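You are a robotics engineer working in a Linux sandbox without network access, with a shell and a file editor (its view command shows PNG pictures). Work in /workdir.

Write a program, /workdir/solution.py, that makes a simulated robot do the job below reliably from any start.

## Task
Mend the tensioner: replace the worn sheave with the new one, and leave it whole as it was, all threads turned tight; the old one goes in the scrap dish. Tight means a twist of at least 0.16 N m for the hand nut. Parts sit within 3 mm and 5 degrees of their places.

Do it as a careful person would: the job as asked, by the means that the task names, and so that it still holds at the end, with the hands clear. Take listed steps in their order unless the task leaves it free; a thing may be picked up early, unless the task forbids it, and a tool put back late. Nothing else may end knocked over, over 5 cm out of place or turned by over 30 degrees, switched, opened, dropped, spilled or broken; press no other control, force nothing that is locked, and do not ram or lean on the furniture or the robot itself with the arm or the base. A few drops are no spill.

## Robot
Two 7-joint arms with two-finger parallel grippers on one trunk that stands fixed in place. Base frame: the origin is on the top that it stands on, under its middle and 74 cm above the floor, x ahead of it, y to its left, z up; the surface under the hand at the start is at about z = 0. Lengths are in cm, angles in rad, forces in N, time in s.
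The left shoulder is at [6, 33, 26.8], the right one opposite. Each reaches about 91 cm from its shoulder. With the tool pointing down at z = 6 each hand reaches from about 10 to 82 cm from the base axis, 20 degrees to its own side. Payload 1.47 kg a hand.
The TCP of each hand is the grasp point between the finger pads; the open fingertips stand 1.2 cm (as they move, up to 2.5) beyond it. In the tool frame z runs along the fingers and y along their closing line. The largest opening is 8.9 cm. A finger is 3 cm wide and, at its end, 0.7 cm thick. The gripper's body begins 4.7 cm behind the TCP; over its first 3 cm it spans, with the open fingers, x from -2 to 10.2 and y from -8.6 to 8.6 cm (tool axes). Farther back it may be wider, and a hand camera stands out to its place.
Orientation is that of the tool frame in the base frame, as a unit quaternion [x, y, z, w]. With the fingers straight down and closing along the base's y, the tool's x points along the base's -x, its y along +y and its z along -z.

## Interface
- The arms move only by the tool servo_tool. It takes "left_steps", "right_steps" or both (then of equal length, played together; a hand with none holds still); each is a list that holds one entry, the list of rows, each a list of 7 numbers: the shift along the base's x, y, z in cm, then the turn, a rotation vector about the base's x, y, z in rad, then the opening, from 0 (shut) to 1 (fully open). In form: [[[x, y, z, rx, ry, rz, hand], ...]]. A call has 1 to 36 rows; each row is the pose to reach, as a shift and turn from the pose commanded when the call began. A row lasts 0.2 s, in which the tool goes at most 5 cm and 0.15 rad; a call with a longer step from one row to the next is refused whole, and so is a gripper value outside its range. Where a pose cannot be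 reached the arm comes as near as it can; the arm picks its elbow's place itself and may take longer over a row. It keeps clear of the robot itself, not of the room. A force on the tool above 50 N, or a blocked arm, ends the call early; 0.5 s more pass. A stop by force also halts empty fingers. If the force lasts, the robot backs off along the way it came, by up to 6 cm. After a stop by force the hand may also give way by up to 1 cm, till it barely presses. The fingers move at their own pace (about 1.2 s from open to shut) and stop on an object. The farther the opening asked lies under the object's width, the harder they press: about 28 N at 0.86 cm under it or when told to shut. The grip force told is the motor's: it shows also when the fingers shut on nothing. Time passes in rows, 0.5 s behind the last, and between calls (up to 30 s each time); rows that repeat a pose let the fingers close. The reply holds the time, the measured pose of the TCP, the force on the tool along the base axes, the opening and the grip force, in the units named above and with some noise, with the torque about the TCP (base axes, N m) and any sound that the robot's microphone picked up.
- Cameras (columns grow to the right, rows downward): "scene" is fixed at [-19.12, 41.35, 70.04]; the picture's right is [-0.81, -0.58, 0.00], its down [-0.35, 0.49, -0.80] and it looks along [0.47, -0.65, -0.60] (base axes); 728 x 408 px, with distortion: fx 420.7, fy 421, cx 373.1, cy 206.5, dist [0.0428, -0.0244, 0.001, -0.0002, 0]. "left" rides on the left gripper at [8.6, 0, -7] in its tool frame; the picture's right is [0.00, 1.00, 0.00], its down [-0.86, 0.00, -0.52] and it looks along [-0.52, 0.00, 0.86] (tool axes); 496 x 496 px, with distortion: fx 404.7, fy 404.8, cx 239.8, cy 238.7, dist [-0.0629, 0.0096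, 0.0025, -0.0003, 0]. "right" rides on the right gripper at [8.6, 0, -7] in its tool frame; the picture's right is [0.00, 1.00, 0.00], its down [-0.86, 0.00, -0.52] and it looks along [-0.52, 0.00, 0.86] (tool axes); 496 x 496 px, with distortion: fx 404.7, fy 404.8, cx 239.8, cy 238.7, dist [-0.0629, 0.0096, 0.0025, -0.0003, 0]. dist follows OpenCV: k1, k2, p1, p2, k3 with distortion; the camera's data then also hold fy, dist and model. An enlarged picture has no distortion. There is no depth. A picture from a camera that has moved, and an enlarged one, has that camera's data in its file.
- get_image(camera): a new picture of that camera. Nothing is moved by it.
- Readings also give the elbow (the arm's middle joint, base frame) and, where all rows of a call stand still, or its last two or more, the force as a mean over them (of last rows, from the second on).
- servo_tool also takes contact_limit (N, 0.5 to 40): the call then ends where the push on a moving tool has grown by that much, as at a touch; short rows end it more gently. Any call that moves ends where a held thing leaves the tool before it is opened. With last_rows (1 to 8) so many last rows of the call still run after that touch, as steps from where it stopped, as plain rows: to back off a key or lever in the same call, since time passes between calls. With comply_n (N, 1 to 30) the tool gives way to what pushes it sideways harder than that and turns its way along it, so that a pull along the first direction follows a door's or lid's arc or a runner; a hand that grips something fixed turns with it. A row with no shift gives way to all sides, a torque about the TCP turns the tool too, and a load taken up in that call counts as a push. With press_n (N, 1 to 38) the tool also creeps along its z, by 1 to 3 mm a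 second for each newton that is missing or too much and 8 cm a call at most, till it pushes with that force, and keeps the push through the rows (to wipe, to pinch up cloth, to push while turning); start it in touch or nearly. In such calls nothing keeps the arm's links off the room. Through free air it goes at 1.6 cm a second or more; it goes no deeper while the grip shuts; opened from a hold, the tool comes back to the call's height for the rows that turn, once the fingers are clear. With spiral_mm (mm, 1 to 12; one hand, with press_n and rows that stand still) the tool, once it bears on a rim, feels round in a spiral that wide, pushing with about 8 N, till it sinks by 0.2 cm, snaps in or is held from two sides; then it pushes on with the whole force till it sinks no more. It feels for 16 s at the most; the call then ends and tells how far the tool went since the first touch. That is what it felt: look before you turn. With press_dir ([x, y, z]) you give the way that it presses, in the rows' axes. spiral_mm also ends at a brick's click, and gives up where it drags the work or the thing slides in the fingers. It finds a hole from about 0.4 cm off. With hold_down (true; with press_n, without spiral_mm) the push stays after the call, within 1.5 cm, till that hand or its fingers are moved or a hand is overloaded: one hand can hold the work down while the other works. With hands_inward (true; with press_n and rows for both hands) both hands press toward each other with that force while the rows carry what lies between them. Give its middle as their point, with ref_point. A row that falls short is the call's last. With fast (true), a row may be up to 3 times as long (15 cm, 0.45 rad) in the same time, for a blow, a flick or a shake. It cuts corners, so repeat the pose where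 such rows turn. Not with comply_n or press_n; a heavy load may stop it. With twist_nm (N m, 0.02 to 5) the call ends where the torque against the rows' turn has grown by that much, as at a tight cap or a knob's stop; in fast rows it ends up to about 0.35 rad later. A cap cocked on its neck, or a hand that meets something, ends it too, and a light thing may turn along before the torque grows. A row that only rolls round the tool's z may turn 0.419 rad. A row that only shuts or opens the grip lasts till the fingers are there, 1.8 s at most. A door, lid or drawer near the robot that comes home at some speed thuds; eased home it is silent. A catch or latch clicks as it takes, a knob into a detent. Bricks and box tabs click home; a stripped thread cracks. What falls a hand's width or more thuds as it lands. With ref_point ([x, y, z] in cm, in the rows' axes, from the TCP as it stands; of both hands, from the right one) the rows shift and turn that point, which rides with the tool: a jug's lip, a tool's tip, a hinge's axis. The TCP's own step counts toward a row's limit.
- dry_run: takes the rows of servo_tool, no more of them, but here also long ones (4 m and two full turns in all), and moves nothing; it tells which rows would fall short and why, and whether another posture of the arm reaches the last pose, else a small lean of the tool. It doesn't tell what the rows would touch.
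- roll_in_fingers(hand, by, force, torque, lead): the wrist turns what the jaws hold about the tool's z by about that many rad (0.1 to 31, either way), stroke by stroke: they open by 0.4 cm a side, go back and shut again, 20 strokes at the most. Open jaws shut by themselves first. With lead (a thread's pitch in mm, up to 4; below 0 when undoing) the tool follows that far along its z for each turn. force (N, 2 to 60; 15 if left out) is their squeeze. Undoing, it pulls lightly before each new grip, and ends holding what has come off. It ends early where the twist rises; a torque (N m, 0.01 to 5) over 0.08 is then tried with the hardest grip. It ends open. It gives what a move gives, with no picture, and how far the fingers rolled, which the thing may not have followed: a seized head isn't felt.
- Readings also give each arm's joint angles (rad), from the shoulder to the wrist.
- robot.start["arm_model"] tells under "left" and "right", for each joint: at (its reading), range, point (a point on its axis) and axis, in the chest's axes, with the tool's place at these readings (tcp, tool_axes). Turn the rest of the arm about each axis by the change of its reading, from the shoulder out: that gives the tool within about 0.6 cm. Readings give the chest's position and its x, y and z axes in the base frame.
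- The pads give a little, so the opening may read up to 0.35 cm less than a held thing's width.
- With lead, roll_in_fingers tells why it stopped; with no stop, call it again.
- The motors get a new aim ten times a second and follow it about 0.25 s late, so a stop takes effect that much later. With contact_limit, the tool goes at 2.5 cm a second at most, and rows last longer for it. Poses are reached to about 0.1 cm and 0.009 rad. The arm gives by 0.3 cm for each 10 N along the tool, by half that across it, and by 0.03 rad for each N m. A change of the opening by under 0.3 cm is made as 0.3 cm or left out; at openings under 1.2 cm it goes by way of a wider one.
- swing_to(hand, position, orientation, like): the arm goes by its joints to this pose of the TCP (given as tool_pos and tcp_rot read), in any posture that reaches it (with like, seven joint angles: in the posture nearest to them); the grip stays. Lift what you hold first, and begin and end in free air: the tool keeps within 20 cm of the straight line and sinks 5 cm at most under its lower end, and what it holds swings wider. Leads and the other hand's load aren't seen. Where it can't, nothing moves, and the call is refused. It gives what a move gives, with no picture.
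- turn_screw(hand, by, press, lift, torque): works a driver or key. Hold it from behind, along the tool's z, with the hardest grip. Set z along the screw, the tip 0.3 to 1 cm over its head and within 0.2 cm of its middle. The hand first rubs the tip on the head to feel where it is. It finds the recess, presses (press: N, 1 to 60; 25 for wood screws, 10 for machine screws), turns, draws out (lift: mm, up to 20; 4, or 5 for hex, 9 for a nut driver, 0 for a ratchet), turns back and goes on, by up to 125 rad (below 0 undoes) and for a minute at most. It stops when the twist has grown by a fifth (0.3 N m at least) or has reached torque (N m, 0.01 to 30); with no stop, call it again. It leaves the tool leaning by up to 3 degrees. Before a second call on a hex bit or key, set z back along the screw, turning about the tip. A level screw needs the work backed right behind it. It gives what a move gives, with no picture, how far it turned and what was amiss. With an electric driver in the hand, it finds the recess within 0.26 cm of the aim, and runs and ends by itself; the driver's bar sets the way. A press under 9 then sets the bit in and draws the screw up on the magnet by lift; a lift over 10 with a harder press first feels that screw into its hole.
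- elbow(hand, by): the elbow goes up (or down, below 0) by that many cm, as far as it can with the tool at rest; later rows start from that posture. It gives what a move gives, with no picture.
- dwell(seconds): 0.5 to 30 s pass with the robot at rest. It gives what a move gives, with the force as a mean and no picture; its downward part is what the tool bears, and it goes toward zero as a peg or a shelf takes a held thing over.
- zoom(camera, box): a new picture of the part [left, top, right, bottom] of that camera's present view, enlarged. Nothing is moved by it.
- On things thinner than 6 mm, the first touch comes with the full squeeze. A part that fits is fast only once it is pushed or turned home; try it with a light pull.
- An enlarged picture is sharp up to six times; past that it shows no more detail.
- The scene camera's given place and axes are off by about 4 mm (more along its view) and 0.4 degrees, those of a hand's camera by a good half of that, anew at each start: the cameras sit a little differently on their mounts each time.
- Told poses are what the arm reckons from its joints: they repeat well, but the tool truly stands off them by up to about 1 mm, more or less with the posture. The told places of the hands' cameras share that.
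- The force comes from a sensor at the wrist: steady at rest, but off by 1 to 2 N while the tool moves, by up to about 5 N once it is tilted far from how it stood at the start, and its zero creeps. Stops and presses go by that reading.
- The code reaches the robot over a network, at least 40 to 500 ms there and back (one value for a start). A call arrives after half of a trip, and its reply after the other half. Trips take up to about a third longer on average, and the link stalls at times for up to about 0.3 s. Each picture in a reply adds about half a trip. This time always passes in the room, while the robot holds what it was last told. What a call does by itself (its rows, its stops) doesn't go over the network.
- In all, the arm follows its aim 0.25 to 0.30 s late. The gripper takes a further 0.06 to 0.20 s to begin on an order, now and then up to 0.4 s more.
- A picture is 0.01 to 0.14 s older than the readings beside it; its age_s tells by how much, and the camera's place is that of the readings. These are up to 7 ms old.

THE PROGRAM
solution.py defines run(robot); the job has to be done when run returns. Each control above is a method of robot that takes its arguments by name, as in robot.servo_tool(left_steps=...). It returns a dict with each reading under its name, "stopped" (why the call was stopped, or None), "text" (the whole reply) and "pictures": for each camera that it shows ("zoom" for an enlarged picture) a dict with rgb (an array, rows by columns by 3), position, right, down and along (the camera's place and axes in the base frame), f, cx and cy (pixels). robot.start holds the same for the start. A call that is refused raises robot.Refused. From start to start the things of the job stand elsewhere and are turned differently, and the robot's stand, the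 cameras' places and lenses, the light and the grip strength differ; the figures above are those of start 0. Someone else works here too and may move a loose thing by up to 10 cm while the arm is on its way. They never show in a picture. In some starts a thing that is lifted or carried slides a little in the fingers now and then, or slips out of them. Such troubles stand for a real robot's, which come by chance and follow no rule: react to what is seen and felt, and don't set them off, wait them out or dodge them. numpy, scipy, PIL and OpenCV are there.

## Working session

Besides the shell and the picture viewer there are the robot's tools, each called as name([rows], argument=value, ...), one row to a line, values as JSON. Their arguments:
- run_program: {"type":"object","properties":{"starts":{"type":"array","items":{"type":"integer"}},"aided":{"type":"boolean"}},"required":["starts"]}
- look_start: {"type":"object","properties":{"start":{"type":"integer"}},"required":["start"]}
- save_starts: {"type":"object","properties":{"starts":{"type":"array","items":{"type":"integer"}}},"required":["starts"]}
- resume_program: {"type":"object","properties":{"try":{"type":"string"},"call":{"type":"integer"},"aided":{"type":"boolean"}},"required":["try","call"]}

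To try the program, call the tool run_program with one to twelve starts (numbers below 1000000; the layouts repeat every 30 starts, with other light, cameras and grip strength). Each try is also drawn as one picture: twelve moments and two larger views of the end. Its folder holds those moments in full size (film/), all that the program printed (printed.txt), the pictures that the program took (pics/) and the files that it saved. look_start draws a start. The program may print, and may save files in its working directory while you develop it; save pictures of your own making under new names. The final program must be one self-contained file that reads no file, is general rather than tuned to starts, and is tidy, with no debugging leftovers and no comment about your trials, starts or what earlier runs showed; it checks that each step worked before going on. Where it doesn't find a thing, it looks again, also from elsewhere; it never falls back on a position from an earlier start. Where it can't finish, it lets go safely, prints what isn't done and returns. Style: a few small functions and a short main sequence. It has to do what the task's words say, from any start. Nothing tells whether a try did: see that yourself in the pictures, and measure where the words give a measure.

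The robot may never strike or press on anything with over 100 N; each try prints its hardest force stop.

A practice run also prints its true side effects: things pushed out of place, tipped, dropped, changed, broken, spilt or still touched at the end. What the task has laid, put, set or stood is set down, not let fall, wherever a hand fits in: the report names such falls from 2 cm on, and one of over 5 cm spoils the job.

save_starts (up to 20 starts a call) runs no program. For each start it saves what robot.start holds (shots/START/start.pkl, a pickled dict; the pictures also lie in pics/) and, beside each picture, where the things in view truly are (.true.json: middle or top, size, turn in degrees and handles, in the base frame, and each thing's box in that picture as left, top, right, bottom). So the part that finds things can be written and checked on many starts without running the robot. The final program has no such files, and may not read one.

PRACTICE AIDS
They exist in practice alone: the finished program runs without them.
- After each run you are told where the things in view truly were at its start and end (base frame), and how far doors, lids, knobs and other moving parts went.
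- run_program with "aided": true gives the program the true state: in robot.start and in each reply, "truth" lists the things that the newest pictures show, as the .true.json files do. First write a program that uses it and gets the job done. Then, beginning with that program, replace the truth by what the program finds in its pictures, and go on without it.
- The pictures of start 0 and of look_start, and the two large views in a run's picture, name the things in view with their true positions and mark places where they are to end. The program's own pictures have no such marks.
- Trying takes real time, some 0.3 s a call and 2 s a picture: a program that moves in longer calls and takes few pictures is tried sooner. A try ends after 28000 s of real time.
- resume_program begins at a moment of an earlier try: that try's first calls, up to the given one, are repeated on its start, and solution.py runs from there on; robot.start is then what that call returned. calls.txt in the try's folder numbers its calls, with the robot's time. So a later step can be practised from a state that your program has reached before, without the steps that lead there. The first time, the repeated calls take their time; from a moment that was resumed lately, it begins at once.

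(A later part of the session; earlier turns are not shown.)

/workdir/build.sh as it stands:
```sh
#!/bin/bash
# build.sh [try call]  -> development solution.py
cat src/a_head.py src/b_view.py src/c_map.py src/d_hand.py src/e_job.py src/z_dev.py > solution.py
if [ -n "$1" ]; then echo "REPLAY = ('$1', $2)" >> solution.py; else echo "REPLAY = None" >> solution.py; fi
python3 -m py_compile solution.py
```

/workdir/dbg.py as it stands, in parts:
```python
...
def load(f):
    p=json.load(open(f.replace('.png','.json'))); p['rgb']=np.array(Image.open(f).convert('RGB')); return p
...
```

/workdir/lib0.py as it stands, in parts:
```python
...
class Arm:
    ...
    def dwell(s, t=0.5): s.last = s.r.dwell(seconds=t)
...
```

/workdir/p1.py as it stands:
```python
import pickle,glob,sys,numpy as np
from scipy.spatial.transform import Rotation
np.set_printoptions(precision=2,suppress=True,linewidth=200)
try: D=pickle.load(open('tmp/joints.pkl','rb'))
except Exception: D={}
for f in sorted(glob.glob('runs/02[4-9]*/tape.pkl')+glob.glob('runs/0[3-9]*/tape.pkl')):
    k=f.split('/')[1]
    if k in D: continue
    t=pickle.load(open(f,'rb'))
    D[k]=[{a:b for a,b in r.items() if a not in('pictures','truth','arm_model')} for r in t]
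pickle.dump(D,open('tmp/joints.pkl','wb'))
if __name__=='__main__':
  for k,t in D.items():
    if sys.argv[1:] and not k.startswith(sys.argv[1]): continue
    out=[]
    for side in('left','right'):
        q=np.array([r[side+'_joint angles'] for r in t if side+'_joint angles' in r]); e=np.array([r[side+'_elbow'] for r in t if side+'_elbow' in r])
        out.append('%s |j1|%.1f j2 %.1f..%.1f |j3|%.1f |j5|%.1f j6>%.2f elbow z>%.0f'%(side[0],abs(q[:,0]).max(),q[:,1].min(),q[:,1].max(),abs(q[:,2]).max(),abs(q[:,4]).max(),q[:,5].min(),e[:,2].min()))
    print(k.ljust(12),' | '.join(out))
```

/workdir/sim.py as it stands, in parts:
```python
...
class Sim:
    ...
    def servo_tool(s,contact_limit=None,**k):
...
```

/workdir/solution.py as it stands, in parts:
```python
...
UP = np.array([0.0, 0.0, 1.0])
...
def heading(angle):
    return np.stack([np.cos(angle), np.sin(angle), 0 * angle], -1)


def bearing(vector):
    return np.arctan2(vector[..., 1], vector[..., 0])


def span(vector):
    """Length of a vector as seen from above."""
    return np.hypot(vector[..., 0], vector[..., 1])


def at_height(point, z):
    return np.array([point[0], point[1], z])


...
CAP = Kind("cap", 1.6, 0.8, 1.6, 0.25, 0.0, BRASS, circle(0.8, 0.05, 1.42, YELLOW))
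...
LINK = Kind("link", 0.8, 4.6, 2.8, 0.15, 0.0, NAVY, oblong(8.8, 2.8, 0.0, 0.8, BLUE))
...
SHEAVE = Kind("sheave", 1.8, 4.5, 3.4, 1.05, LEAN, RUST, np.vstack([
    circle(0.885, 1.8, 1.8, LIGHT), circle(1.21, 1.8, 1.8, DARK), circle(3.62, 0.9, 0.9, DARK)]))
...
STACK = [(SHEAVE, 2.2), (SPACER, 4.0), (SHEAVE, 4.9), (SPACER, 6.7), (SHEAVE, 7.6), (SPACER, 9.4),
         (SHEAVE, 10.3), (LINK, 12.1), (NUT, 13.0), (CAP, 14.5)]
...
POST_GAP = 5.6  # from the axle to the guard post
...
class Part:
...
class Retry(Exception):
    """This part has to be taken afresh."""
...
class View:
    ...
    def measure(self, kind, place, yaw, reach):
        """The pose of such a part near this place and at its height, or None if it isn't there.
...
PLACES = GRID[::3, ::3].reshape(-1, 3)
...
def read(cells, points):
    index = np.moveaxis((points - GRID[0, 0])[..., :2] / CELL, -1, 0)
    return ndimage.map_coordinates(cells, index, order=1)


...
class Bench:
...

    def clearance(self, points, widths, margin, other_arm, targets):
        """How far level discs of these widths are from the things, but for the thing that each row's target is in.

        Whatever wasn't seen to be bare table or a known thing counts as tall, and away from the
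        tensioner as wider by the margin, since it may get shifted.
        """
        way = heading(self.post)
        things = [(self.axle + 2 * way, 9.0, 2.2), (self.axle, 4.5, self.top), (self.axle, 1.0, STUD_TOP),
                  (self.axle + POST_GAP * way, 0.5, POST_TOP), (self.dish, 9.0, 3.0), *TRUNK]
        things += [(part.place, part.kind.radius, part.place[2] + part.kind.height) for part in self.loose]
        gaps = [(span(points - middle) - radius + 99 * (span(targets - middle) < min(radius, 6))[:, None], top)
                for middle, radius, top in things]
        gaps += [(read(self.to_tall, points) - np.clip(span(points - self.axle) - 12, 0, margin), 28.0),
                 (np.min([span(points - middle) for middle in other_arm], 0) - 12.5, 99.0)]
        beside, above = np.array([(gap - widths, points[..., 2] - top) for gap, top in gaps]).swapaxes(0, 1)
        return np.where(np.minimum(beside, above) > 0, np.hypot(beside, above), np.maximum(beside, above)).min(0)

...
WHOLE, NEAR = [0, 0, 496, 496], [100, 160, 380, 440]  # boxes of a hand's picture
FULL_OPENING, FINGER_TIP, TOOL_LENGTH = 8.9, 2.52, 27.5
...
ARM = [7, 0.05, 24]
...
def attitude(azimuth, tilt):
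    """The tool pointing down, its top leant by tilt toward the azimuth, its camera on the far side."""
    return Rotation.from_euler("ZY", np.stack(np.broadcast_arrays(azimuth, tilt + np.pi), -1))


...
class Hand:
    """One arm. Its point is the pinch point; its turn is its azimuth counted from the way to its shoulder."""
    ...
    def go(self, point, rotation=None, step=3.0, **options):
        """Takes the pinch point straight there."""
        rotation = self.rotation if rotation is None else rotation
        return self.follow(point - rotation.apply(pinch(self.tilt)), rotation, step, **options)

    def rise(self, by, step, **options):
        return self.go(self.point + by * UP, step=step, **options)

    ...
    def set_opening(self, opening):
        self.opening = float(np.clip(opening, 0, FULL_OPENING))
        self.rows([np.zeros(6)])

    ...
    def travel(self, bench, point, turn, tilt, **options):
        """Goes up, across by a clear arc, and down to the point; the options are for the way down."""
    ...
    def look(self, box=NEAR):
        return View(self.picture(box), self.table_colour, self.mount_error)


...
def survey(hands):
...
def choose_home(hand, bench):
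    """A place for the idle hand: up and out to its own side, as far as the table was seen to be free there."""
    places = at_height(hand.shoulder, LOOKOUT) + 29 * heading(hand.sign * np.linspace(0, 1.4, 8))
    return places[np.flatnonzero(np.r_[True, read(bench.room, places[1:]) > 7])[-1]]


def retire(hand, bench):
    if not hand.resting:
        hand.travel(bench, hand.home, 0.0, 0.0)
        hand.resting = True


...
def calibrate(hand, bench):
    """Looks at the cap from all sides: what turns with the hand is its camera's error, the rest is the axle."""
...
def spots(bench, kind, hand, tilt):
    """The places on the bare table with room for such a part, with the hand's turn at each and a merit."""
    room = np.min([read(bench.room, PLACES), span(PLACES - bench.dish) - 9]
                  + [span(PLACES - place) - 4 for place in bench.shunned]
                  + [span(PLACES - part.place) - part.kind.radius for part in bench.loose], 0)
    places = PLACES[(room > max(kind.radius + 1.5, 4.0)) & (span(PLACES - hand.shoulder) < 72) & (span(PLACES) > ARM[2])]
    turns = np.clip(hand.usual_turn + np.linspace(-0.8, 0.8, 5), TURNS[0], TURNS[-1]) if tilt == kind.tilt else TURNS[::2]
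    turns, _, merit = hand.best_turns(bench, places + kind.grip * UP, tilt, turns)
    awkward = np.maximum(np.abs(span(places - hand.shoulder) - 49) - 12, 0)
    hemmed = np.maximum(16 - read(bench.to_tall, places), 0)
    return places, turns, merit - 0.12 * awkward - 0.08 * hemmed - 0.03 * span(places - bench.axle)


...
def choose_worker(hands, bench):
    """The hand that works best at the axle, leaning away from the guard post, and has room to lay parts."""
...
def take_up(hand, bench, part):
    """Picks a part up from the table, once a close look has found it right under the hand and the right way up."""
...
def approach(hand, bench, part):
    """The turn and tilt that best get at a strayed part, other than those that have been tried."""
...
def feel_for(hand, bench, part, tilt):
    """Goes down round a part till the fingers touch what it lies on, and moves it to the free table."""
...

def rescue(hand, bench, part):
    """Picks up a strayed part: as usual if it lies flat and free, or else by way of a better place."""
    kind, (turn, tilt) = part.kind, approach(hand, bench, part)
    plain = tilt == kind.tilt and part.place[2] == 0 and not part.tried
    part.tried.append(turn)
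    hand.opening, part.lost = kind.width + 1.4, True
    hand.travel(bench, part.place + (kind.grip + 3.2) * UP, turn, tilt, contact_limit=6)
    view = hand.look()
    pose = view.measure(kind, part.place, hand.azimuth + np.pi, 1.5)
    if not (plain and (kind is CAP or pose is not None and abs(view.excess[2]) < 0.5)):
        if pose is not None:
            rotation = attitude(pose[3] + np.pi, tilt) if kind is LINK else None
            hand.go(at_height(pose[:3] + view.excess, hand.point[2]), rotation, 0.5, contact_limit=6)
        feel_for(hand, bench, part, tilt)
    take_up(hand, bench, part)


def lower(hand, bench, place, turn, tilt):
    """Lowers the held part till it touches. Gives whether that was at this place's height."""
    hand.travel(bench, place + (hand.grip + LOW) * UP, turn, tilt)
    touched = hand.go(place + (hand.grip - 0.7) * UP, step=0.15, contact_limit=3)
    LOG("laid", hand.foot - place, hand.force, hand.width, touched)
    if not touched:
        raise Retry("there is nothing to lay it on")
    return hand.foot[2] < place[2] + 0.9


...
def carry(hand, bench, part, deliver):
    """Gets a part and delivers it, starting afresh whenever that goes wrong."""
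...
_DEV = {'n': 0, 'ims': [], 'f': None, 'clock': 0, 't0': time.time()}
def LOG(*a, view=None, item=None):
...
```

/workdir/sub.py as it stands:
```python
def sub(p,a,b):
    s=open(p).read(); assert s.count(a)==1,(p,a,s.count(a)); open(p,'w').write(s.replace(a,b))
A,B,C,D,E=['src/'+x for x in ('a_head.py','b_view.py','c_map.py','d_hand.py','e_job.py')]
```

run_program(starts=[110,90,108,102,104,99])

```text
start 110: the program ran to its end; ended at 1137 s after 509 calls; force stops 0; side effects: none; picture: runs/030_start110/film.png
truly, at the start (base frame, cm): line sheave middle [23.0, -5.0, 3.1], turned -90.0 degrees; new sheave middle [25.5, 7.6, 0.9], turned 92.0 degrees; line sheave middle [23.0, -5.0, 8.5], turned -90.0 degrees; line sheave middle [23.0, -5.0, 11.2], turned -90.0 degrees; guard link middle [25.8, -5.0, 12.4], turned -90.0 degrees; hand nut middle [23.0, -5.0, 13.7], turned -90.0 degrees; thread cap middle [23.0, -5.0, 15.3], turned -90.0 degrees; worn sheave middle [23.0, -5.0, 5.8], turned -90.0 degrees; scrap dish inside top [24.0, -40.0, 0.4], turned -90.0 degrees; leaflet middle [52.7, -17.7, 13.3], turned -86.0 degrees; scrap dish middle [24.0, -40.0, 1.5], turned -90.0 degrees
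truly, at the end (base frame, cm): line sheave middle [23.0, -5.0, 3.1], turned -90.0 degrees; new sheave middle [23.0, -5.0, 5.8], turned 12.0 degrees; line sheave middle [23.0, -5.0, 8.5], turned -89.0 degrees; line sheave middle [23.0, -5.0, 11.2], turned -73.0 degrees; guard link middle [25.8, -5.0, 12.4], turned -91.0 degrees; hand nut middle [23.0, -5.0, 13.7], turned 54.0 degrees; thread cap middle [23.0, -5.0, 15.3], turned -85.0 degrees; worn sheave middle [23.5, -40.2, 1.3], turned -153.0 degrees; scrap dish inside top [24.0, -40.0, 0.4], turned -90.0 degrees
Trying again: the spacer isn't where it was.
The tensioner is mended and the worn sheave is in the scrap dish.

start 90: the program ran to its end; ended at 1048 s after 521 calls; force stops 0; side effects: none; picture: runs/030_start90/film.png
truly, at the start (base frame, cm): line sheave middle [28.0, -15.0, 3.1], turned -90.0 degrees; new sheave middle [13.4, 5.4, 0.9], turned 66.0 degrees; line sheave middle [28.0, -15.0, 8.5], turned -90.0 degrees; line sheave middle [28.0, -15.0, 11.2], turned -90.0 degrees; guard link middle [30.8, -15.0, 12.4], turned -90.0 degrees; hand nut middle [28.0, -15.0, 13.7], turned -90.0 degrees; thread cap middle [28.0, -15.0, 15.3], turned -90.0 degrees; worn sheave middle [28.0, -15.0, 5.8], turned -90.0 degrees; scrap dish inside top [29.0, -50.0, 0.4], turned -90.0 degrees; leaflet middle [51.3, -17.0, 13.3], turned -90.0 degrees; scrap dish middle [29.0, -50.0, 1.5], turned -90.0 degrees
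truly, at the end (base frame, cm): line sheave middle [28.0, -15.0, 3.1], turned -90.0 degrees; new sheave middle [28.0, -15.0, 5.8], turned -134.0 degrees; line sheave middle [28.0, -15.0, 8.5], turned -88.0 degrees; line sheave middle [28.0, -15.0, 11.2], turned -88.0 degrees; guard link middle [30.8, -15.0, 12.4], turned -91.0 degrees; hand nut middle [28.0, -15.0, 13.7], turned 45.0 degrees; thread cap middle [28.0, -15.0, 15.3], turned -90.0 degrees; worn sheave middle [28.6, -50.3, 1.3], turned 17.0 degrees; scrap dish inside top [29.0, -50.0, 0.4], turned -90.0 degrees
Trying again: the cap isn't where it was.
The tensioner is mended and the worn sheave is in the scrap dish.

start 108: the program ran to its end; ended at 1058 s after 529 calls; force stops 0; side effects: none; picture: runs/030_start108/film.png
truly, at the start (base frame, cm): line sheave middle [23.0, -20.0, 3.1], turned -90.0 degrees; new sheave middle [24.7, 1.8, 0.9], turned 168.0 degrees; line sheave middle [23.0, -20.0, 8.5], turned -90.0 degrees; line sheave middle [23.0, -20.0, 11.2], turned -90.0 degrees; guard link middle [25.8, -20.0, 12.4], turned -90.0 degrees; hand nut middle [23.0, -20.0, 13.7], turned -90.0 degrees; thread cap middle [23.0, -20.0, 15.3], turned -90.0 degrees; worn sheave middle [23.0, -20.0, 5.8], turned -90.0 degrees; leaflet middle [49.8, -28.0, 13.3], turned -90.0 degrees; scrap dish middle [24.0, -55.0, 1.5], turned -90.0 degrees
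truly, at the end (base frame, cm): line sheave middle [23.0, -20.0, 3.1], turned -90.0 degrees; new sheave middle [23.0, -20.0, 5.8], turned -150.0 degrees; line sheave middle [23.0, -20.0, 8.5], turned -91.0 degrees; line sheave middle [23.0, -20.0, 11.2], turned -89.0 degrees; guard link middle [25.8, -20.0, 12.5], turned -92.0 degrees; hand nut middle [23.0, -20.0, 13.7], turned 53.0 degrees; thread cap middle [23.0, -20.0, 15.3], turned -91.0 degrees; worn sheave middle [23.6, -55.6, 1.3], turned 40.0 degrees; scrap dish inside top [24.0, -55.0, 0.4], turned -90.0 degrees; leaflet middle [49.8, -28.0, 13.3], turned -90.0 degrees
The tensioner is mended and the worn sheave is in the scrap dish.

start 102: the program ran to its end; ended at 1272 s after 696 calls; force stops 0; side effects: none; picture: runs/030_start102/film.png
truly, at the start (base frame, cm): line sheave middle [23.0, -25.0, 3.1], turned -90.0 degrees; new sheave middle [37.0, -12.4, 0.9], turned 107.0 degrees; line sheave middle [23.0, -25.0, 8.5], turned -90.0 degrees; line sheave middle [23.0, -25.0, 11.2], turned -90.0 degrees; guard link middle [25.8, -25.0, 12.4], turned -90.0 degrees; hand nut middle [23.0, -25.0, 13.7], turned -90.0 degrees; thread cap middle [23.0, -25.0, 15.3], turned -90.0 degrees; worn sheave middle [23.0, -25.0, 5.8], turned -90.0 degrees; scrap dish inside top [24.0, -60.0, 0.4], turned -90.0 degrees; leaflet middle [54.9, -34.6, 13.3], turned -87.0 degrees; scrap dish middle [24.0, -60.0, 1.5], turned -90.0 degrees
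truly, at the end (base frame, cm): line sheave middle [23.0, -25.0, 3.1], turned -90.0 degrees; new sheave middle [23.0, -25.0, 5.8], turned 76.0 degrees; line sheave middle [23.0, -25.0, 8.5], turned -106.0 degrees; line sheave middle [23.0, -25.0, 11.2], turned -97.0 degrees; guard link middle [25.8, -25.1, 12.4], turned -91.0 degrees; hand nut middle [23.0, -25.0, 13.7], turned 55.0 degrees; thread cap middle [23.0, -25.0, 15.3], turned -89.0 degrees; worn sheave middle [23.9, -60.5, 1.3], turned -172.0 degrees; scrap dish inside top [24.0, -60.0, 0.4], turned -90.0 degrees; leaflet middle [54.9, -34.6, 13.3], turned -87.0 degrees
Trying again: the link slipped out of the fingers.
Trying again: the sheave slipped out of the fingers.
Trying again: the sheave slipped out of the fingers.
Trying again: the fingers missed the sheave.
The tensioner is mended and the worn sheave is in the scrap dish.

start 104: the program ran to its end; ended at 1125 s after 583 calls; force stops 0; side effects: none; picture: runs/030_start104/film.png
truly, at the start (base frame, cm): line sheave middle [23.0, -5.0, 3.1], turned -90.0 degrees; new sheave middle [31.7, 32.2, 0.9], turned -7.0 degrees; line sheave middle [23.0, -5.0, 8.5], turned -90.0 degrees; line sheave middle [23.0, -5.0, 11.2], turned -90.0 degrees; guard link middle [25.8, -5.0, 12.4], turned -90.0 degrees; hand nut middle [23.0, -5.0, 13.7], turned -90.0 degrees; thread cap middle [23.0, -5.0, 15.3], turned -90.0 degrees; worn sheave middle [23.0, -5.0, 5.8], turned -90.0 degrees; scrap dish inside top [24.0, -40.0, 0.4], turned -90.0 degrees; leaflet middle [54.6, -15.7, 13.3], turned -83.0 degrees
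truly, at the end (base frame, cm): line sheave middle [23.0, -5.0, 3.1], turned -90.0 degrees; new sheave middle [23.0, -5.0, 5.8], turned -4.0 degrees; line sheave middle [23.0, -5.0, 8.5], turned -78.0 degrees; line sheave middle [23.0, -5.0, 11.2], turned -84.0 degrees; guard link middle [25.8, -5.0, 12.5], turned -91.0 degrees; hand nut middle [23.0, -5.0, 13.7], turned 53.0 degrees; thread cap middle [23.0, -5.0, 15.3], turned -85.0 degrees; worn sheave middle [24.0, -40.0, 1.3], turned -175.0 degrees; scrap dish inside top [24.0, -40.0, 0.4], turned -90.0 degrees
Trying again: the fingers missed the sheave.
Trying again: the sheave slipped out of the fingers.
The tensioner is mended and the worn sheave is in the scrap dish.

start 99: the program ran to its end; ended at 999 s after 442 calls; force stops 0; side effects: none; picture: runs/030_start99/film.png
truly, at the start (base frame, cm): line sheave middle [55.0, 2.0, 3.1], turned -180.0 degrees; new sheave middle [76.8, -6.9, 0.9], turned 23.0 degrees; line sheave middle [55.0, 2.0, 8.5], turned -180.0 degrees; line sheave middle [55.0, 2.0, 11.2], turned -180.0 degrees; guard link middle [55.0, -0.8, 12.4], turned -180.0 degrees; hand nut middle [55.0, 2.0, 13.7], turned -180.0 degrees; thread cap middle [55.0, 2.0, 15.3], turned -180.0 degrees; worn sheave middle [55.0, 2.0, 5.8], turned -180.0 degrees; scrap dish inside top [20.0, 1.0, 0.4], turned -180.0 degrees; scrap dish middle [20.0, 1.0, 1.5], turned -180.0 degrees; leaflet middle [66.5, -28.8, 13.3], turned 178.0 degrees
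truly, at the end (base frame, cm): line sheave middle [55.0, 2.0, 3.1], turned -180.0 degrees; new sheave middle [55.0, 2.0, 5.8], turned -107.0 degrees; line sheave middle [55.0, 2.0, 8.5], turned 169.0 degrees; line sheave middle [55.0, 2.0, 11.2], turned 179.0 degrees; guard link middle [55.0, -0.8, 12.5], turned 179.0 degrees; hand nut middle [55.0, 2.0, 13.7], turned -73.0 degrees; thread cap middle [55.0, 2.0, 15.3], turned -180.0 degrees; worn sheave middle [19.9, 1.0, 1.3], turned 87.0 degrees; scrap dish inside top [20.0, 1.0, 0.4], turned -180.0 degrees
The tensioner is mended and the worn sheave is in the scrap dish.
```

```bash
cd /workdir; python3 p1.py 030 2>&1 | tail -12; for r in runs/030_*; do echo "== $r"; grep -c "flipped" $r/log.txt; grep -n "refused\|flipped\|out of reach\|RETRY\|worker" $r/log.txt | cut -c1-220; done
```

```text
030_start102 l |j1|0.9 j2 -0.6..0.2 |j3|0.2 |j5|0.1 j6>1.36 elbow z>54 | r |j1|1.6 j2 -1.7..0.7 |j3|0.8 |j5|1.0 j6>0.51 elbow z>27
030_start104 l |j1|0.8 j2 -0.7..0.3 |j3|0.6 |j5|1.4 j6>0.52 elbow z>52 | r |j1|2.0 j2 -0.7..0.9 |j3|0.9 |j5|1.0 j6>0.59 elbow z>40
030_start108 l |j1|1.0 j2 -0.6..0.2 |j3|0.5 |j5|1.5 j6>0.47 elbow z>54 | r |j1|1.6 j2 -1.3..0.7 |j3|1.0 |j5|1.0 j6>0.56 elbow z>38
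030_start110 l |j1|0.6 j2 -0.6..-0.0 |j3|0.3 |j5|0.2 j6>1.34 elbow z>54 | r |j1|1.7 j2 -0.8..1.0 |j3|1.0 |j5|1.5 j6>0.51 elbow z>40
030_start90  l |j1|1.6 j2 -0.6..0.4 |j3|0.7 |j5|1.7 j6>0.20 elbow z>51 | r |j1|1.3 j2 -0.6..0.7 |j3|0.6 |j5|1.1 j6>0.34 elbow z>46
030_start99  l |j1|1.2 j2 -0.6..0.8 |j3|0.5 |j5|1.3 j6>0.25 elbow z>44 | r |j1|0.7 j2 -0.6..1.0 |j3|1.0 |j5|1.2 j6>0.01 elbow z>38
== runs/030_start102
0
1:[60 64s 147r] worker left -0.17 -3.07 -3.14 -9.48 1.37 -20.73
2:[60 64s 147r] worker right -1.79 0.51 -0.21 1.06 1.57 3.48
45:[184 296s 805r] RETRY the link slipped out of the fingers [27.01  5.98  0.79]
127:[371 683s 1884r] RETRY the sheave slipped out of the fingers [  5.94 -69.63   4.41]
158:[470 856s 2280r] RETRY the sheave slipped out of the fingers [ 28.77 -10.57   4.53]
168:[526 938s 2444r] RETRY the fingers missed the sheave [30.   -3.97  2.94]
== runs/030_start104
0
1:[61 68s 144r] worker left -0.33 0.04 -0.1 5.22 1.04 4.94
2:[61 68s 144r] worker right -2.1 1.75 0.9 3.41 0.05 4.96
120:[336 653s 1742r] RETRY the fingers missed the sheave [ 34.28 -56.88   4.08]
148:[427 813s 2057r] RETRY the sheave slipped out of the fingers [32.95  4.43  8.99]
== runs/030_start108
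0
1:[62 65s 147r] worker left -0.2 -3.67 -3.75 -10.28 1.03 -23.29
2:[62 65s 147r] worker right -1.82 1.16 0.43 1.42 0.89 4.15
== runs/030_start110
0
1:[61 83s 172r] worker left -0.33 0.04 -0.09 5.22 1.07 4.98
2:[61 83s 172r] worker right -2.1 1.75 0.91 3.41 0.24 5.14
100:[293 635s 1680r] RETRY the spacer isn't where it was [ 23.97 -59.95   3.34]
== runs/030_start90
0
1:[61 66s 148r] worker left 0.63 2.29 1.75 3.14 0.84 6.59
2:[61 66s 148r] worker right -1.59 1.88 1.24 2.58 1.09 6.33
180:[455 947s 2757r] RETRY the cap isn't where it was [25.53 -0.04  3.5 ]
== runs/030_start99
0
1:[61 82s 177r] worker left -0.61 2.43 1.76 5.56 1.78 7.53
2:[61 82s 177r] worker right -1.38 2.07 1.45 5.56 1.32 6.77
```

View /workdir/runs/030_start102/film.png

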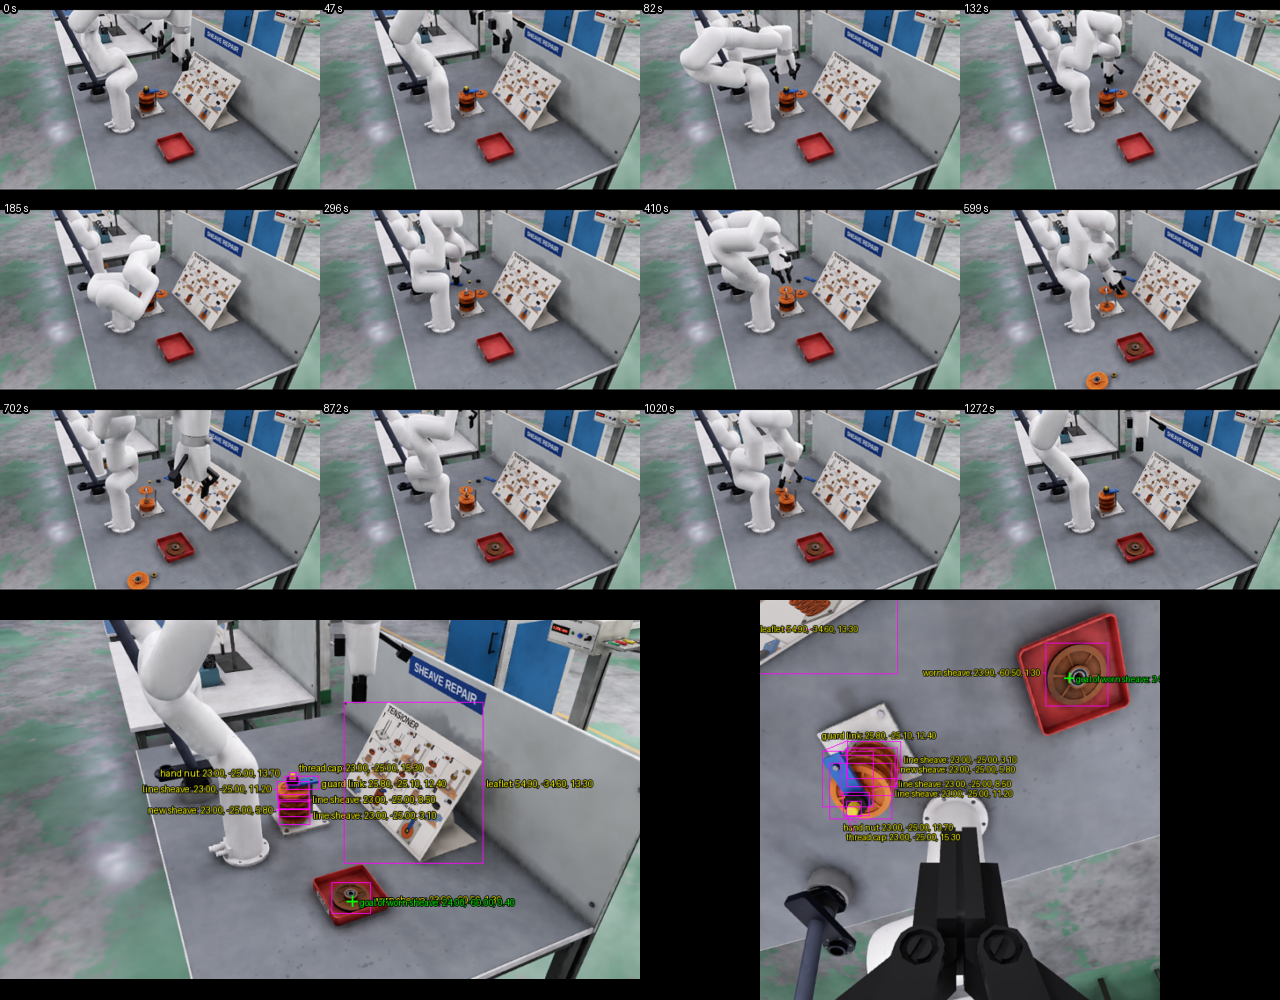

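```bash
cd /workdir && sed -n 112,152p runs/030_start104/log.txt | cut -c1-210; echo; sed -n 120,180p runs/030_start102/log.txt | cut -c1-210
```

```text
[313 603s 1627r] travel right [23.04 -4.94 16.84] -2.1 0.62 [ 4  4  4  4  4  4  7 13 17 17 17] [ 1.04  0.93  0.11  1.27 -0.67  1.31  2.31]
[317 608s 1644r] measure spacer [23.15 -4.88 16.75  0.  ] 0.62 off [ 0.06 -0.04  0.13]
[320 621s 1679r] lower [22.99 -4.88  6.67] [-0.8 -0.4  0.9] stopped in row 13 (right hand): the force on the tool changed by as mu
[322 624s 1687r] suits right [ 34.55 -56.97   0.  ] 4.02 -124.35
[322 624s 1687r] travel right [ 34.55 -56.97   4.25] -2.2 0.62 [18 18 18 18 18 18 18 18 18 28 29 29 29 29 29 29 29 29 29 29 29 29 29 29 29 29 29 29 29 29 29 29 29 29 28 28 26 26 29 29 29] [ 1.06  0.04  0.25  2.
[332 645s 1728r] measure sheave [ 34.31 -56.9   -0.04   0.  ] 0.92 off [-0.24  0.06 -0.04]
[333 649s 1735r] grasp [ 0.02 -0.01 -0.03] [-0.6 -0.2  0.5] None
[334 650s 1737r] shut 2.18 [ 0.01 -0.01 -0.03] [-0.5  0.1  0.6]
[336 653s 1742r] RETRY the fingers missed the sheave [ 34.28 -56.88   4.08]
[337 654s 1744r] travel right [ 34.5 -57.   42.5] 0.0 0.0 [29 29 29 29 29 29 29 30 31 31 32 31 32 32 34 36 38 40 42] [ 0.04  0.32 -0.53  2.19 -0.27  1.17  2.56]
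[380 709s 1855r] find sheave 0.0 [ 26.5 -54.5   0. ] 0.59
[380 709s 1855r] suits right [ 26.5 -54.5   0. ] 1.4 -80.85
[380 709s 1855r] approach [-0.28  0.6  -0.4   0.29 -2.2   0.    1.34 -2.2   0.62  0.35 -2.2   0.9 ]
[380 709s 1855r] travel right [ 26.5  -54.5    4.25] -2.2 0.62 [42 40 38 36 34 32 32 31 31 32 31 31 29 29 29 29 29 29 29 29] [-0.73 -0.27  0.02  1.68  0.    1.74 -0.01]
[388 728s 1890r] measure sheave [ 26.66 -54.34  -0.01   0.  ] 0.92 off [ 0.16  0.16 -0.01]
[390 729s 1892r] measure sheave [ 26.64 -54.37  -0.01   0.  ] 0.92 off [ 0.14  0.13 -0.01]
[391 733s 1897r] grasp [-0.03 -0.04  0.01] [-0.8 -0.2  0.6] None
[392 734s 1899r] shut 3.39 [-0.01 -0.06  0.04] [-0.7 -0.3  1.1]
[392 734s 1899r] travel right [23.04 -4.94 17.69] -2.1 0.62 [ 6  6  6  9 10 10 12 15 16 16 18 19 19 21 21 21 22 22 22 22 22 22 22 22 22 22 21 15 13 12 12 10  9 10 12 16 18 18 18 18 18 18] [-1.05  0.23  0.51  2.
[401 751s 1935r] measure sheave [23.06 -4.78 16.63  0.  ] 0.83 off [-0.02  0.1   0.04]
[404 763s 1958r] lower [23.02 -5.    7.66] [-0.8 -0.1  1.4] stopped in row 7 (right hand): the force on the tool changed by as muc
[406 766s 1964r] suits right [49.48 16.45  0.  ] 3.72 3.52
[406 766s 1964r] travel right [49.48 16.45  3.35] -1.4 0.62 [18 18 18 29 29 29 29 29 29 29] [ 1.14 -0.01  0.17  2.32 -0.43  1.32  2.6 ]
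[410 775s 1977r] measure spacer [49.59 16.44 -0.09  0.  ] 0.83 off [ 0.11 -0.01 -0.09]
[411 778s 1983r] grasp [ 0.04  0.   -0.05] [-0.6 -0.2  0.7] None
[412 780s 1986r] shut 2.21 [-0.05  0.04 -0.03] [-0.5  0.   0.5]
[412 780s 1986r] travel right [23.04 -4.94 16.72] -2.1 0.62 [ 3  3  3  3  3  6 11 17 17 17] [ 1.    0.92  0.06  1.32 -0.79  1.06  2.04]
[416 786s 2002r] measure spacer [23.1  -4.97 16.66  0.  ] 0.77 off [ 0.07 -0.02  0.01]
[418 796s 2023r] lower [23.01 -4.91  9.35] [-0.8  0.2  1.5] stopped in row 34 (right hand): the force on the tool changed by as mu
[420 798s 2029r] suits right [35.94  7.5   0.  ] 2.99 1.74
[420 798s 2029r] travel right [35.94  7.5   4.25] -1.6 0.62 [18 18 18 29 29] [ 1.11 -0.01  0.2   2.31 -0.41  1.34  2.59]
[424 806s 2044r] measure sheave [36.03  7.48 -0.01  0.  ] 0.92 off [ 0.09 -0.02 -0.01]
[425 810s 2050r] grasp [ 0.02 -0.03 -0.04] [-0.6 -0.1  0.6] None
[426 811s 2053r] shut 3.33 [ 0.02 -0.03 -0.02] [-0.5  0.   0.8]
[426 811s 2053r] travel right [23.04 -4.94 17.63] -2.1 0.62 [ 4  7 16 18 18 18] [ 1.07  0.53  0.1   1.95 -0.79  1.01  2.37]
[427]   >> stopped in row 5 (right hand): the held thing left the tool; the commanded pose is now the measured one
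[427 813s 2057r] RETRY the sheave slipped out of the fingers [32.95  4.43  8.99]
[430 817s 2065r] travel right [33.  10.5 42.5] 0.0 0.0 [29 29 29 29 31 32 31 31 32 31 33 35 37 39 41 42] [ 1.08  0.23  0.15  2.01 -0.64  1.25  2.3 ]
[471 868s 2185r] find sheave 0.0 [35.5  7.5  0. ] 0.74
[471 868s 2185r] suits right [35.5  7.5  0. ] 2.96 2.0
[471 868s 2185r] approach [ 0.56  0.8  -0.4  -1.4   1.4   0.    2.78 -1.8   0.62  0.23 -1.    0.9 ]

[359 657s 1832r] suits right [  1.49 -70.47   0.  ] 3.22 -213.21
[359 657s 1832r] travel right [  1.49 -70.47   4.25] -1.8 0.62 [18 18 18 18 18 18 18 18 18 18 18 18 18 18 18 18 18 23 26 26 28 28 28 28 28 28 28 26 26 24 24 24 24 23 22 22 22 20 18 18 18 18 18 18 18 18 18 18 18
[368 677s 1870r] measure sheave [  1.61 -70.49  -0.06   0.  ] 0.93 off [ 0.12 -0.03 -0.06]
[369 680s 1876r] grasp [-0.02  0.03  0.04] [-0.2 -0.3 -0.3] None
[370 682s 1880r] shut 3.32 [-0.02  0.02  0.05] [-0.3 -0.1 -0.1]
[370 682s 1880r] travel right [ 23.05 -24.94  17.7 ] -1.79 0.62 [ 4  4  4  4  4  4  6  6  6  6  6  6  6  6  6  6  6  9 10 10 10 12 12 12 12 12 12 12 12 12 12 12 12 12 12 12 12 12 10 10 10 10 12 16 18 18 18 18 1
[371]   >> stopped in row 5 (right hand): the held thing left the tool; the commanded pose is now the measured one
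[371 683s 1884r] RETRY the sheave slipped out of the fingers [  5.94 -69.63   4.41]
[374 687s 1890r] travel right [ 19.5 -78.   42.5] 0.0 0.0 [24 26 29 29 29 29 31 31 32 31 31 32 32 34 36 38 40 42] [-1.17  0.08 -0.1   2.34 -0.58  1.14  2.47]
[415 735s 1978r] find sheave 0.0 [  2. -71.   0.] 0.63
[415 735s 1978r] suits right [  2. -71.   0.] 4.01 -218.19
[415 735s 1978r] approach [ 0.5   1.2  -0.4   1.68 -1.8   0.    2.88 -1.6   0.62  2.18 -1.6   0.9 ]
[415 735s 1978r] travel right [  2.   -71.     4.25] -1.6 0.62 [42 40 38 35 33 32 31 32 32 31 29 29 29 29 29 29 26] [-0.89  0.07 -0.41  1.32  0.03  1.75 -0.02]
[422 754s 2006r] measure sheave [  2.08 -70.5   -0.04   0.  ] 0.94 off [ 0.08  0.5  -0.04]
[424 755s 2008r] measure sheave [  2.06 -70.52  -0.02   0.  ] 0.94 off [ 0.06  0.48 -0.02]
[425 759s 2013r] grasp [ 0.04 -0.08 -0.  ] [-0.2 -0.2 -0.3] None
[426 760s 2016r] shut 3.4 [ 0.05 -0.06  0.01] [0.  0.1 0. ]
[426 760s 2016r] travel right [ 23.05 -24.94  17.66] -1.79 0.62 [ 4  4  4  4  4  4  6  6  6  6  6  6  6  6  6  6  7  9 10 10 10 12 12 12 12 12 12 12 12 12 12 12 12 12 12 10 10 10 10 10 10 12 13 16 18 18 18 18 1
[434 776s 2055r] measure sheave [ 23.15 -24.97  16.64   0.  ] 0.84 off [ 0.06 -0.09 -0.05]
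[437 788s 2086r] lower [ 22.98 -24.82   7.67] [-0.3 -0.4  0.2] stopped in row 7 (right hand): the force on the tool changed by as muc
[439 790s 2093r] suits right [  9.02 -70.48   0.  ] 3.16 -212.78
[439 790s 2093r] travel right [  9.02 -70.48   3.35] -1.8 0.62 [18 18 18 18 18 18 18 18 18 18 18 18 18 18 18 18 20 26 26 28 28 28 28 28 28 28 28 28 26 26 26 26 24 24 23 23 22 22 20 18 18 18 18 18 18 18 18 18 22
[447 808s 2130r] measure spacer [  9.11 -70.46  -0.21   0.  ] 0.82 off [ 0.08  0.01 -0.21]
[448 812s 2136r] grasp [-0.06 -0.01 -0.  ] [-0.2 -0.4 -0.2] None
[449 813s 2140r] shut 2.16 [ 0.02  0.08 -0.  ] [-0.2 -0.4 -0.2]
[449 813s 2140r] travel right [ 23.05 -24.94  16.75] -1.79 0.62 [ 3  3  3  3  5  5  5  5  5  5  5  5  8 11 11 11 11 12 12 12 12 12 12 12 12 12 12 12 12 12 12 11 11 11 11 11 11 11 14 14 14 14 14 15 17 17 17 17 1
[457 829s 2198r] measure spacer [ 23.09 -24.94  16.64   0.  ] 0.79 off [ 0.03 -0.03 -0.05]
[459 835s 2221r] lower [ 23.07 -24.86  11.84] [-0.7 -0.5  0.2] stopped in row 22 (right hand): the force on the tool changed by as mu
[460]   >> the right tool went since the first touch: [-0.03, -0.02, -2.41] | stopped in row 3 (right hand): it sank and bears again, or is held from two sides; the commanded pose is now the measured one
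[460 840s 2242r] spiral [ 23.01 -24.9    9.41] [-0.1 -0.4  0.7]
[461 841s 2250r] lower [ 23.01 -24.89   9.41] [-0.2 -0.5  0.3] stopped in row 3 (right hand): the force on the tool changed by as muc
[463 844s 2256r] suits right [29.97 -4.4   0.  ] 4.51 3.28
[463 844s 2256r] travel right [29.97 -4.4   4.25] -1.8 0.62 [18 18 18 18 18 18 18 18] [ 0.53 -0.68  0.47  2.85 -0.21  1.31  2.29]
[467 850s 2269r] measure sheave [29.97 -4.37 -0.04  0.  ] 0.92 off [ 0.01  0.03 -0.04]
[468 853s 2274r] grasp [-0.   -0.04  0.03] [-0.1 -0.6 -0.2] None
[469 855s 2277r] shut 3.32 [-0.01 -0.05  0.03] [-0.1 -0.7 -0.2]
[469 855s 2277r] travel right [ 23.05 -24.94  17.68] -1.79 0.62 [ 4  4  4 13 18 18 18 18] [ 0.78  0.3   0.38  2.32 -0.76  1.04  2.65]
[470]   >> stopped in row 5 (right hand): the held thing left the tool; the commanded pose is now the measured one
[470 856s 2280r] RETRY the sheave slipped out of the fingers [ 28.77 -10.57   4.53]
[473 860s 2288r] travel right [28.5 -9.  42.5] 0.0 0.0 [18 18 18 18 18 20 22 24 27 29 31 33 36 38 40 42] [ 0.73 -0.05  0.39  2.49 -0.54  1.13  2.5 ]
[515 912s 2392r] find sheave 0.0 [30. -4.  0.] 0.69
[515 912s 2392r] suits right [30. -4.  0.] 4.34 3.2
[515 912s 2392r] approach [ 1.46 -0.4  -0.4   1.65 -1.8   0.    3.   -1.8   0.62 -1.24 -0.6   0.9 ]
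[515 912s 2392r] travel right [30.   -4.    4.25] -1.8 0.62 [42 40 37 34 32 29 26 23 21 18 18 18 18 18 18] [ 0.95 -0.41 -0.09  1.8  -0.04  1.76  0.04]
[521 927s 2424r] measure sheave [28.65 -3.87  0.25  0.  ] 0.1 off [-1.35  0.13  0.25]
[522 933s 2434r] felt [30.05 -3.92 -0.18] [-0.5 -0.3  0.3]
[523 933s 2436r] grasp [-0.04 -0.03 -0.02] [-0.2 -0.4 -0.4] None
[524 935s 2438r] shut 2.24 [-0.01  0.01  0.03] [0.6 0.4 1. ]
[526 938s 2444r] RETRY the fingers missed the sheave [30.   -3.97  2.94]
[527 939s 2447r] travel right [30.  -4.5 42.5] 0.0 0.0 [18 18 18 18 18 18 19 22 25 27 30 32 35 37 40 42] [ 0.78  0.23  0.39  2.32 -0.7   1.09  2.59]
[567 985s 2550r] find sheave 0.0 [26.   1.5  0. ] 0.67
[567 985s 2550r] suits right [26.   1.5  0. ] 2.78 3.07
[567 985s 2550r] approach [ 1.94 -1.2  -0.4   1.41 -1.2   0.    0.72  2.    0.62 -1.03  2.2   0.9 ]
[567 985s 2550r] travel right [26.    1.5   4.25] -1.2 -0.4 [42 38 34 30 27 26 23 23 23 23] [ 0.88 -0.27 -0.01  1.68 -0.    1.74  0.  ]
[573 999s 2579r] measure sheave [26.07  1.49  0.01  0.  ] 0.9 off [ 0.07 -0.01  0.01]
[575 1005s 2591r] felt [26.06  1.54  0.72] [-0.3 -0.6  1.1]
[576 1006s 2594r] grasp [ 0.   -0.01 -0.04] [-0.4 -0.6 -0.3] None
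[577 1007s 2598r] shut 3.35 [ 0.02 -0.01  0.01] [-0.2 -0.4  0. ]
[578 1009s 2604r] spot sheave [27.  -4.5  0. ] -1.4 1.95 1.95
[578 1009s 2604r] travel right [27.   -4.5   4.36] -1.4 -0.4 [4 4 4 4 4] [0.83 0.22 0.05 2.31 0.43 0.88 0.72]
[581 1017s 2631r] laid [ 0.01  0.03 -0.18] [ 0.  -0.2 -0.4] 3.35 stopped in row 25 (right hand): the force on the tool changed by as mu
```

```bash
cd /workdir && cp -r src src_v3d && cat > tmp/ed.py <<'EOF'
from sub import *
s=open(E).read()
i=s.index('def rescue('); j=s.index('def lower(')
s=s[:i]+'''def drag_clear(hand, bench, sheave):
    """Presses lightly on a sheave that leans on something and draws it out to the free table, where it lies flat."""
    hand.rise(2.0, 1.0)
    hand.set_opening(0.0)
    hand.go(at_height(hand.point, 0.3), step=0.2, contact_limit=3)
    LOG("drag from", hand.point, hand.force)
    if hand.point[2] > 0.7:
        free = PLACES[bench.room_at(PLACES, but=sheave) > 8]
        way = free[span(free - sheave.place).argmin()] - sheave.place
        shifts = np.linspace(0.2, np.clip(span(way), 5, 10), 32)[:, None] * heading(bearing(way))
        hand.rows(np.hstack([shifts, 0 * shifts]), press_n=4, press_dir=[0, 0, -1], contact_limit=15)
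        LOG("drag to", hand.point, hand.force)
    raise Retry("the sheave isn't lying flat where it was seen")


def rescue(hand, bench, part):
    """Picks up a strayed part: as usual if it lies flat and free, or else by way of a better place."""
    kind, (turn, tilt) = part.kind, approach(hand, bench, part)
    plain = tilt == kind.tilt and part.place[2] == 0 and not part.tried
    part.tried.append(turn)
    hand.opening, part.lost = kind.width + 1.4, True
    hand.travel(bench, part.place + (kind.radius + 5) * UP, turn, tilt, contact_limit=6)
    hand.go(part.place + (kind.grip + 3.2) * UP, step=0.4, contact_limit=3)
    view = hand.look()
    pose = view.measure(kind, part.place, hand.azimuth + np.pi, 1.5)
    if kind is SHEAVE and (pose is None or len(part.tried) > 2):
        part.tried = []
        drag_clear(hand, bench, part)
    if not (plain and (kind is CAP or pose is not None and abs(view.excess[2]) < 0.5)):
        if pose is not None:
            rotation = attitude(pose[3] + np.pi, tilt) if kind is LINK else None
            hand.go(at_height(pose[:3] + view.excess, hand.point[2]), rotation, 0.5, contact_limit=6)
        feel_for(hand, bench, part, tilt)
    take_up(hand, bench, part)


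'''+s[j:]
open(E,'w').write(s)
sub(E,'''    room = np.min([read(bench.room, PLACES), span(PLACES - bench.dish) - 9]
                  + [span(PLACES - place) - 4 for place in bench.shunned]
                  + [span(PLACES - part.place) - part.kind.radius for part in bench.loose], 0)
    places = PLACES[(room > max(kind.radius + 1.5, 4.0)) & (span(PLACES - hand.shoulder) < 72) & (span(PLACES) > ARM[2])]
''','''    places = PLACES[(span(PLACES - hand.shoulder) < 72) & (span(PLACES) > ARM[2])]
    places = places[bench.room_at(places) > max(kind.radius + 1.5, 4.0)]
''')
sub(C,'''    def clearance(self''','''    def room_at(self, places, but=None):
        """How far the table is free round these places."""
        return np.min([read(self.room, places), span(places - self.dish) - 9]
                      + [span(places - place) - 4 for place in self.shunned]
                      + [span(places - part.place) - part.kind.radius for part in self.loose if part is not but], 0)

    def clearance(self''')
EOF
PYTHONPATH=. python3 tmp/ed.py
cat > x7.py <<'EOF'

# ---- fault injection: opens the fingers near the axle
_INJ = {'d': None, 'bench': None}
_rows = Hand.rows
def _truth(hand, name):
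    out = {}
    for cam, box in (('scene', [0, 0, 728, 408]), (hand.side, WHOLE)):
        t = hand.robot.zoom(camera=cam, box=box).get('truth') or []
        for x in (t['things'] if isinstance(t, dict) else t):
            if name in x['name'] and 'centre' in x: out[x['name'] + str(x['centre'])] = x
    for t in out.values():
        if span(np.array(t['centre']) - _INJ['bench'].axle) > 0.6 or t['centre'][2] > 10:
            print('   TRUTH', t['name'], t['centre'], 'tilt', t['tilt'], 'yaw', t['yaw'], 'dist', round(float(span(np.array(t['centre']) - _INJ['bench'].axle)), 1), file=_DEV['f'], flush=True)
def rows(self, rows, **options):
    if self.load and _INJ['d'] and not options and len(rows) > 2:
        d = span(self.point + np.vstack([np.zeros(3), np.array(rows)[:, :3]]) - _INJ['bench'].axle) - _INJ['d']
        cross = np.flatnonzero(d[1:] * d[:-1] <= 0)
        if len(cross):
            k = cross[0]; D = _INJ['d']; _INJ['d'] = None
            steps = [[*map(float, row), (self.opening if i < k - 1 else self.load.kind.width + 0.6) / FULL_OPENING] for i, row in enumerate(rows[:k + 4])]
            self.reply = self.robot.servo_tool(**{f"{self.side}_steps": [steps]})
            LOG('INJECT', self.load.kind.name, 'at', D, 'inward' if d[0] > 0 else 'outward', 'z', self.foot[2], 'top', _INJ['bench'].top)
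            self.robot.dwell(seconds=3)
            _truth(self, self.load.kind.name)
            return _rows(self, [np.zeros(6)])
    return _rows(self, rows, **options)
Hand.rows = rows
def _run(robot):
    rng = np.random.default_rng(int(abs(sum(robot.start['left_tool_pos'])) * 1000))
    hands = [Hand(robot, "left"), Hand(robot, "right")]
    hands[0].other, hands[1].other = hands[::-1]
    bench = _INJ['bench'] = survey(hands)
    spare = Part(SHEAVE, bench.spare)
    bench.loose.append(spare)
    for hand in hands:
        hand.home = choose_home(hand, bench)
    hand = choose_worker(hands, bench)
    retire(hand.other, bench)
    calibrate(hand, bench)
    for (kind, z), n in zip(reversed(STACK), PLAN):
        seat = at_height(bench.axle, z) + (kind is LINK) * POST_GAP / 2 * heading(bench.post)
        part = Part(kind, seat, seat, mounted=True)
        try:
            for i in range(max(n, 1)):
                if _DEV['clock'] > 1250: return
                _INJ['d'] = rng.uniform(1.5, 12) if n else None
                carry(hand, bench, part, put_on if i % 2 else put_aside)
                LOG('DONE', kind.name)
        except Stuck as e:
            LOG('STUCK', str(e))
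            for h in hands: h.load = None
            _truth(hand, kind.name)
            if part.mounted: return
PLAN = [0, 0, 0, 5, 1, 5]
EOF
./build.sh && cat x7.py >> solution.py && python3 -m py_compile solution.py
```

```text
(no output)
```

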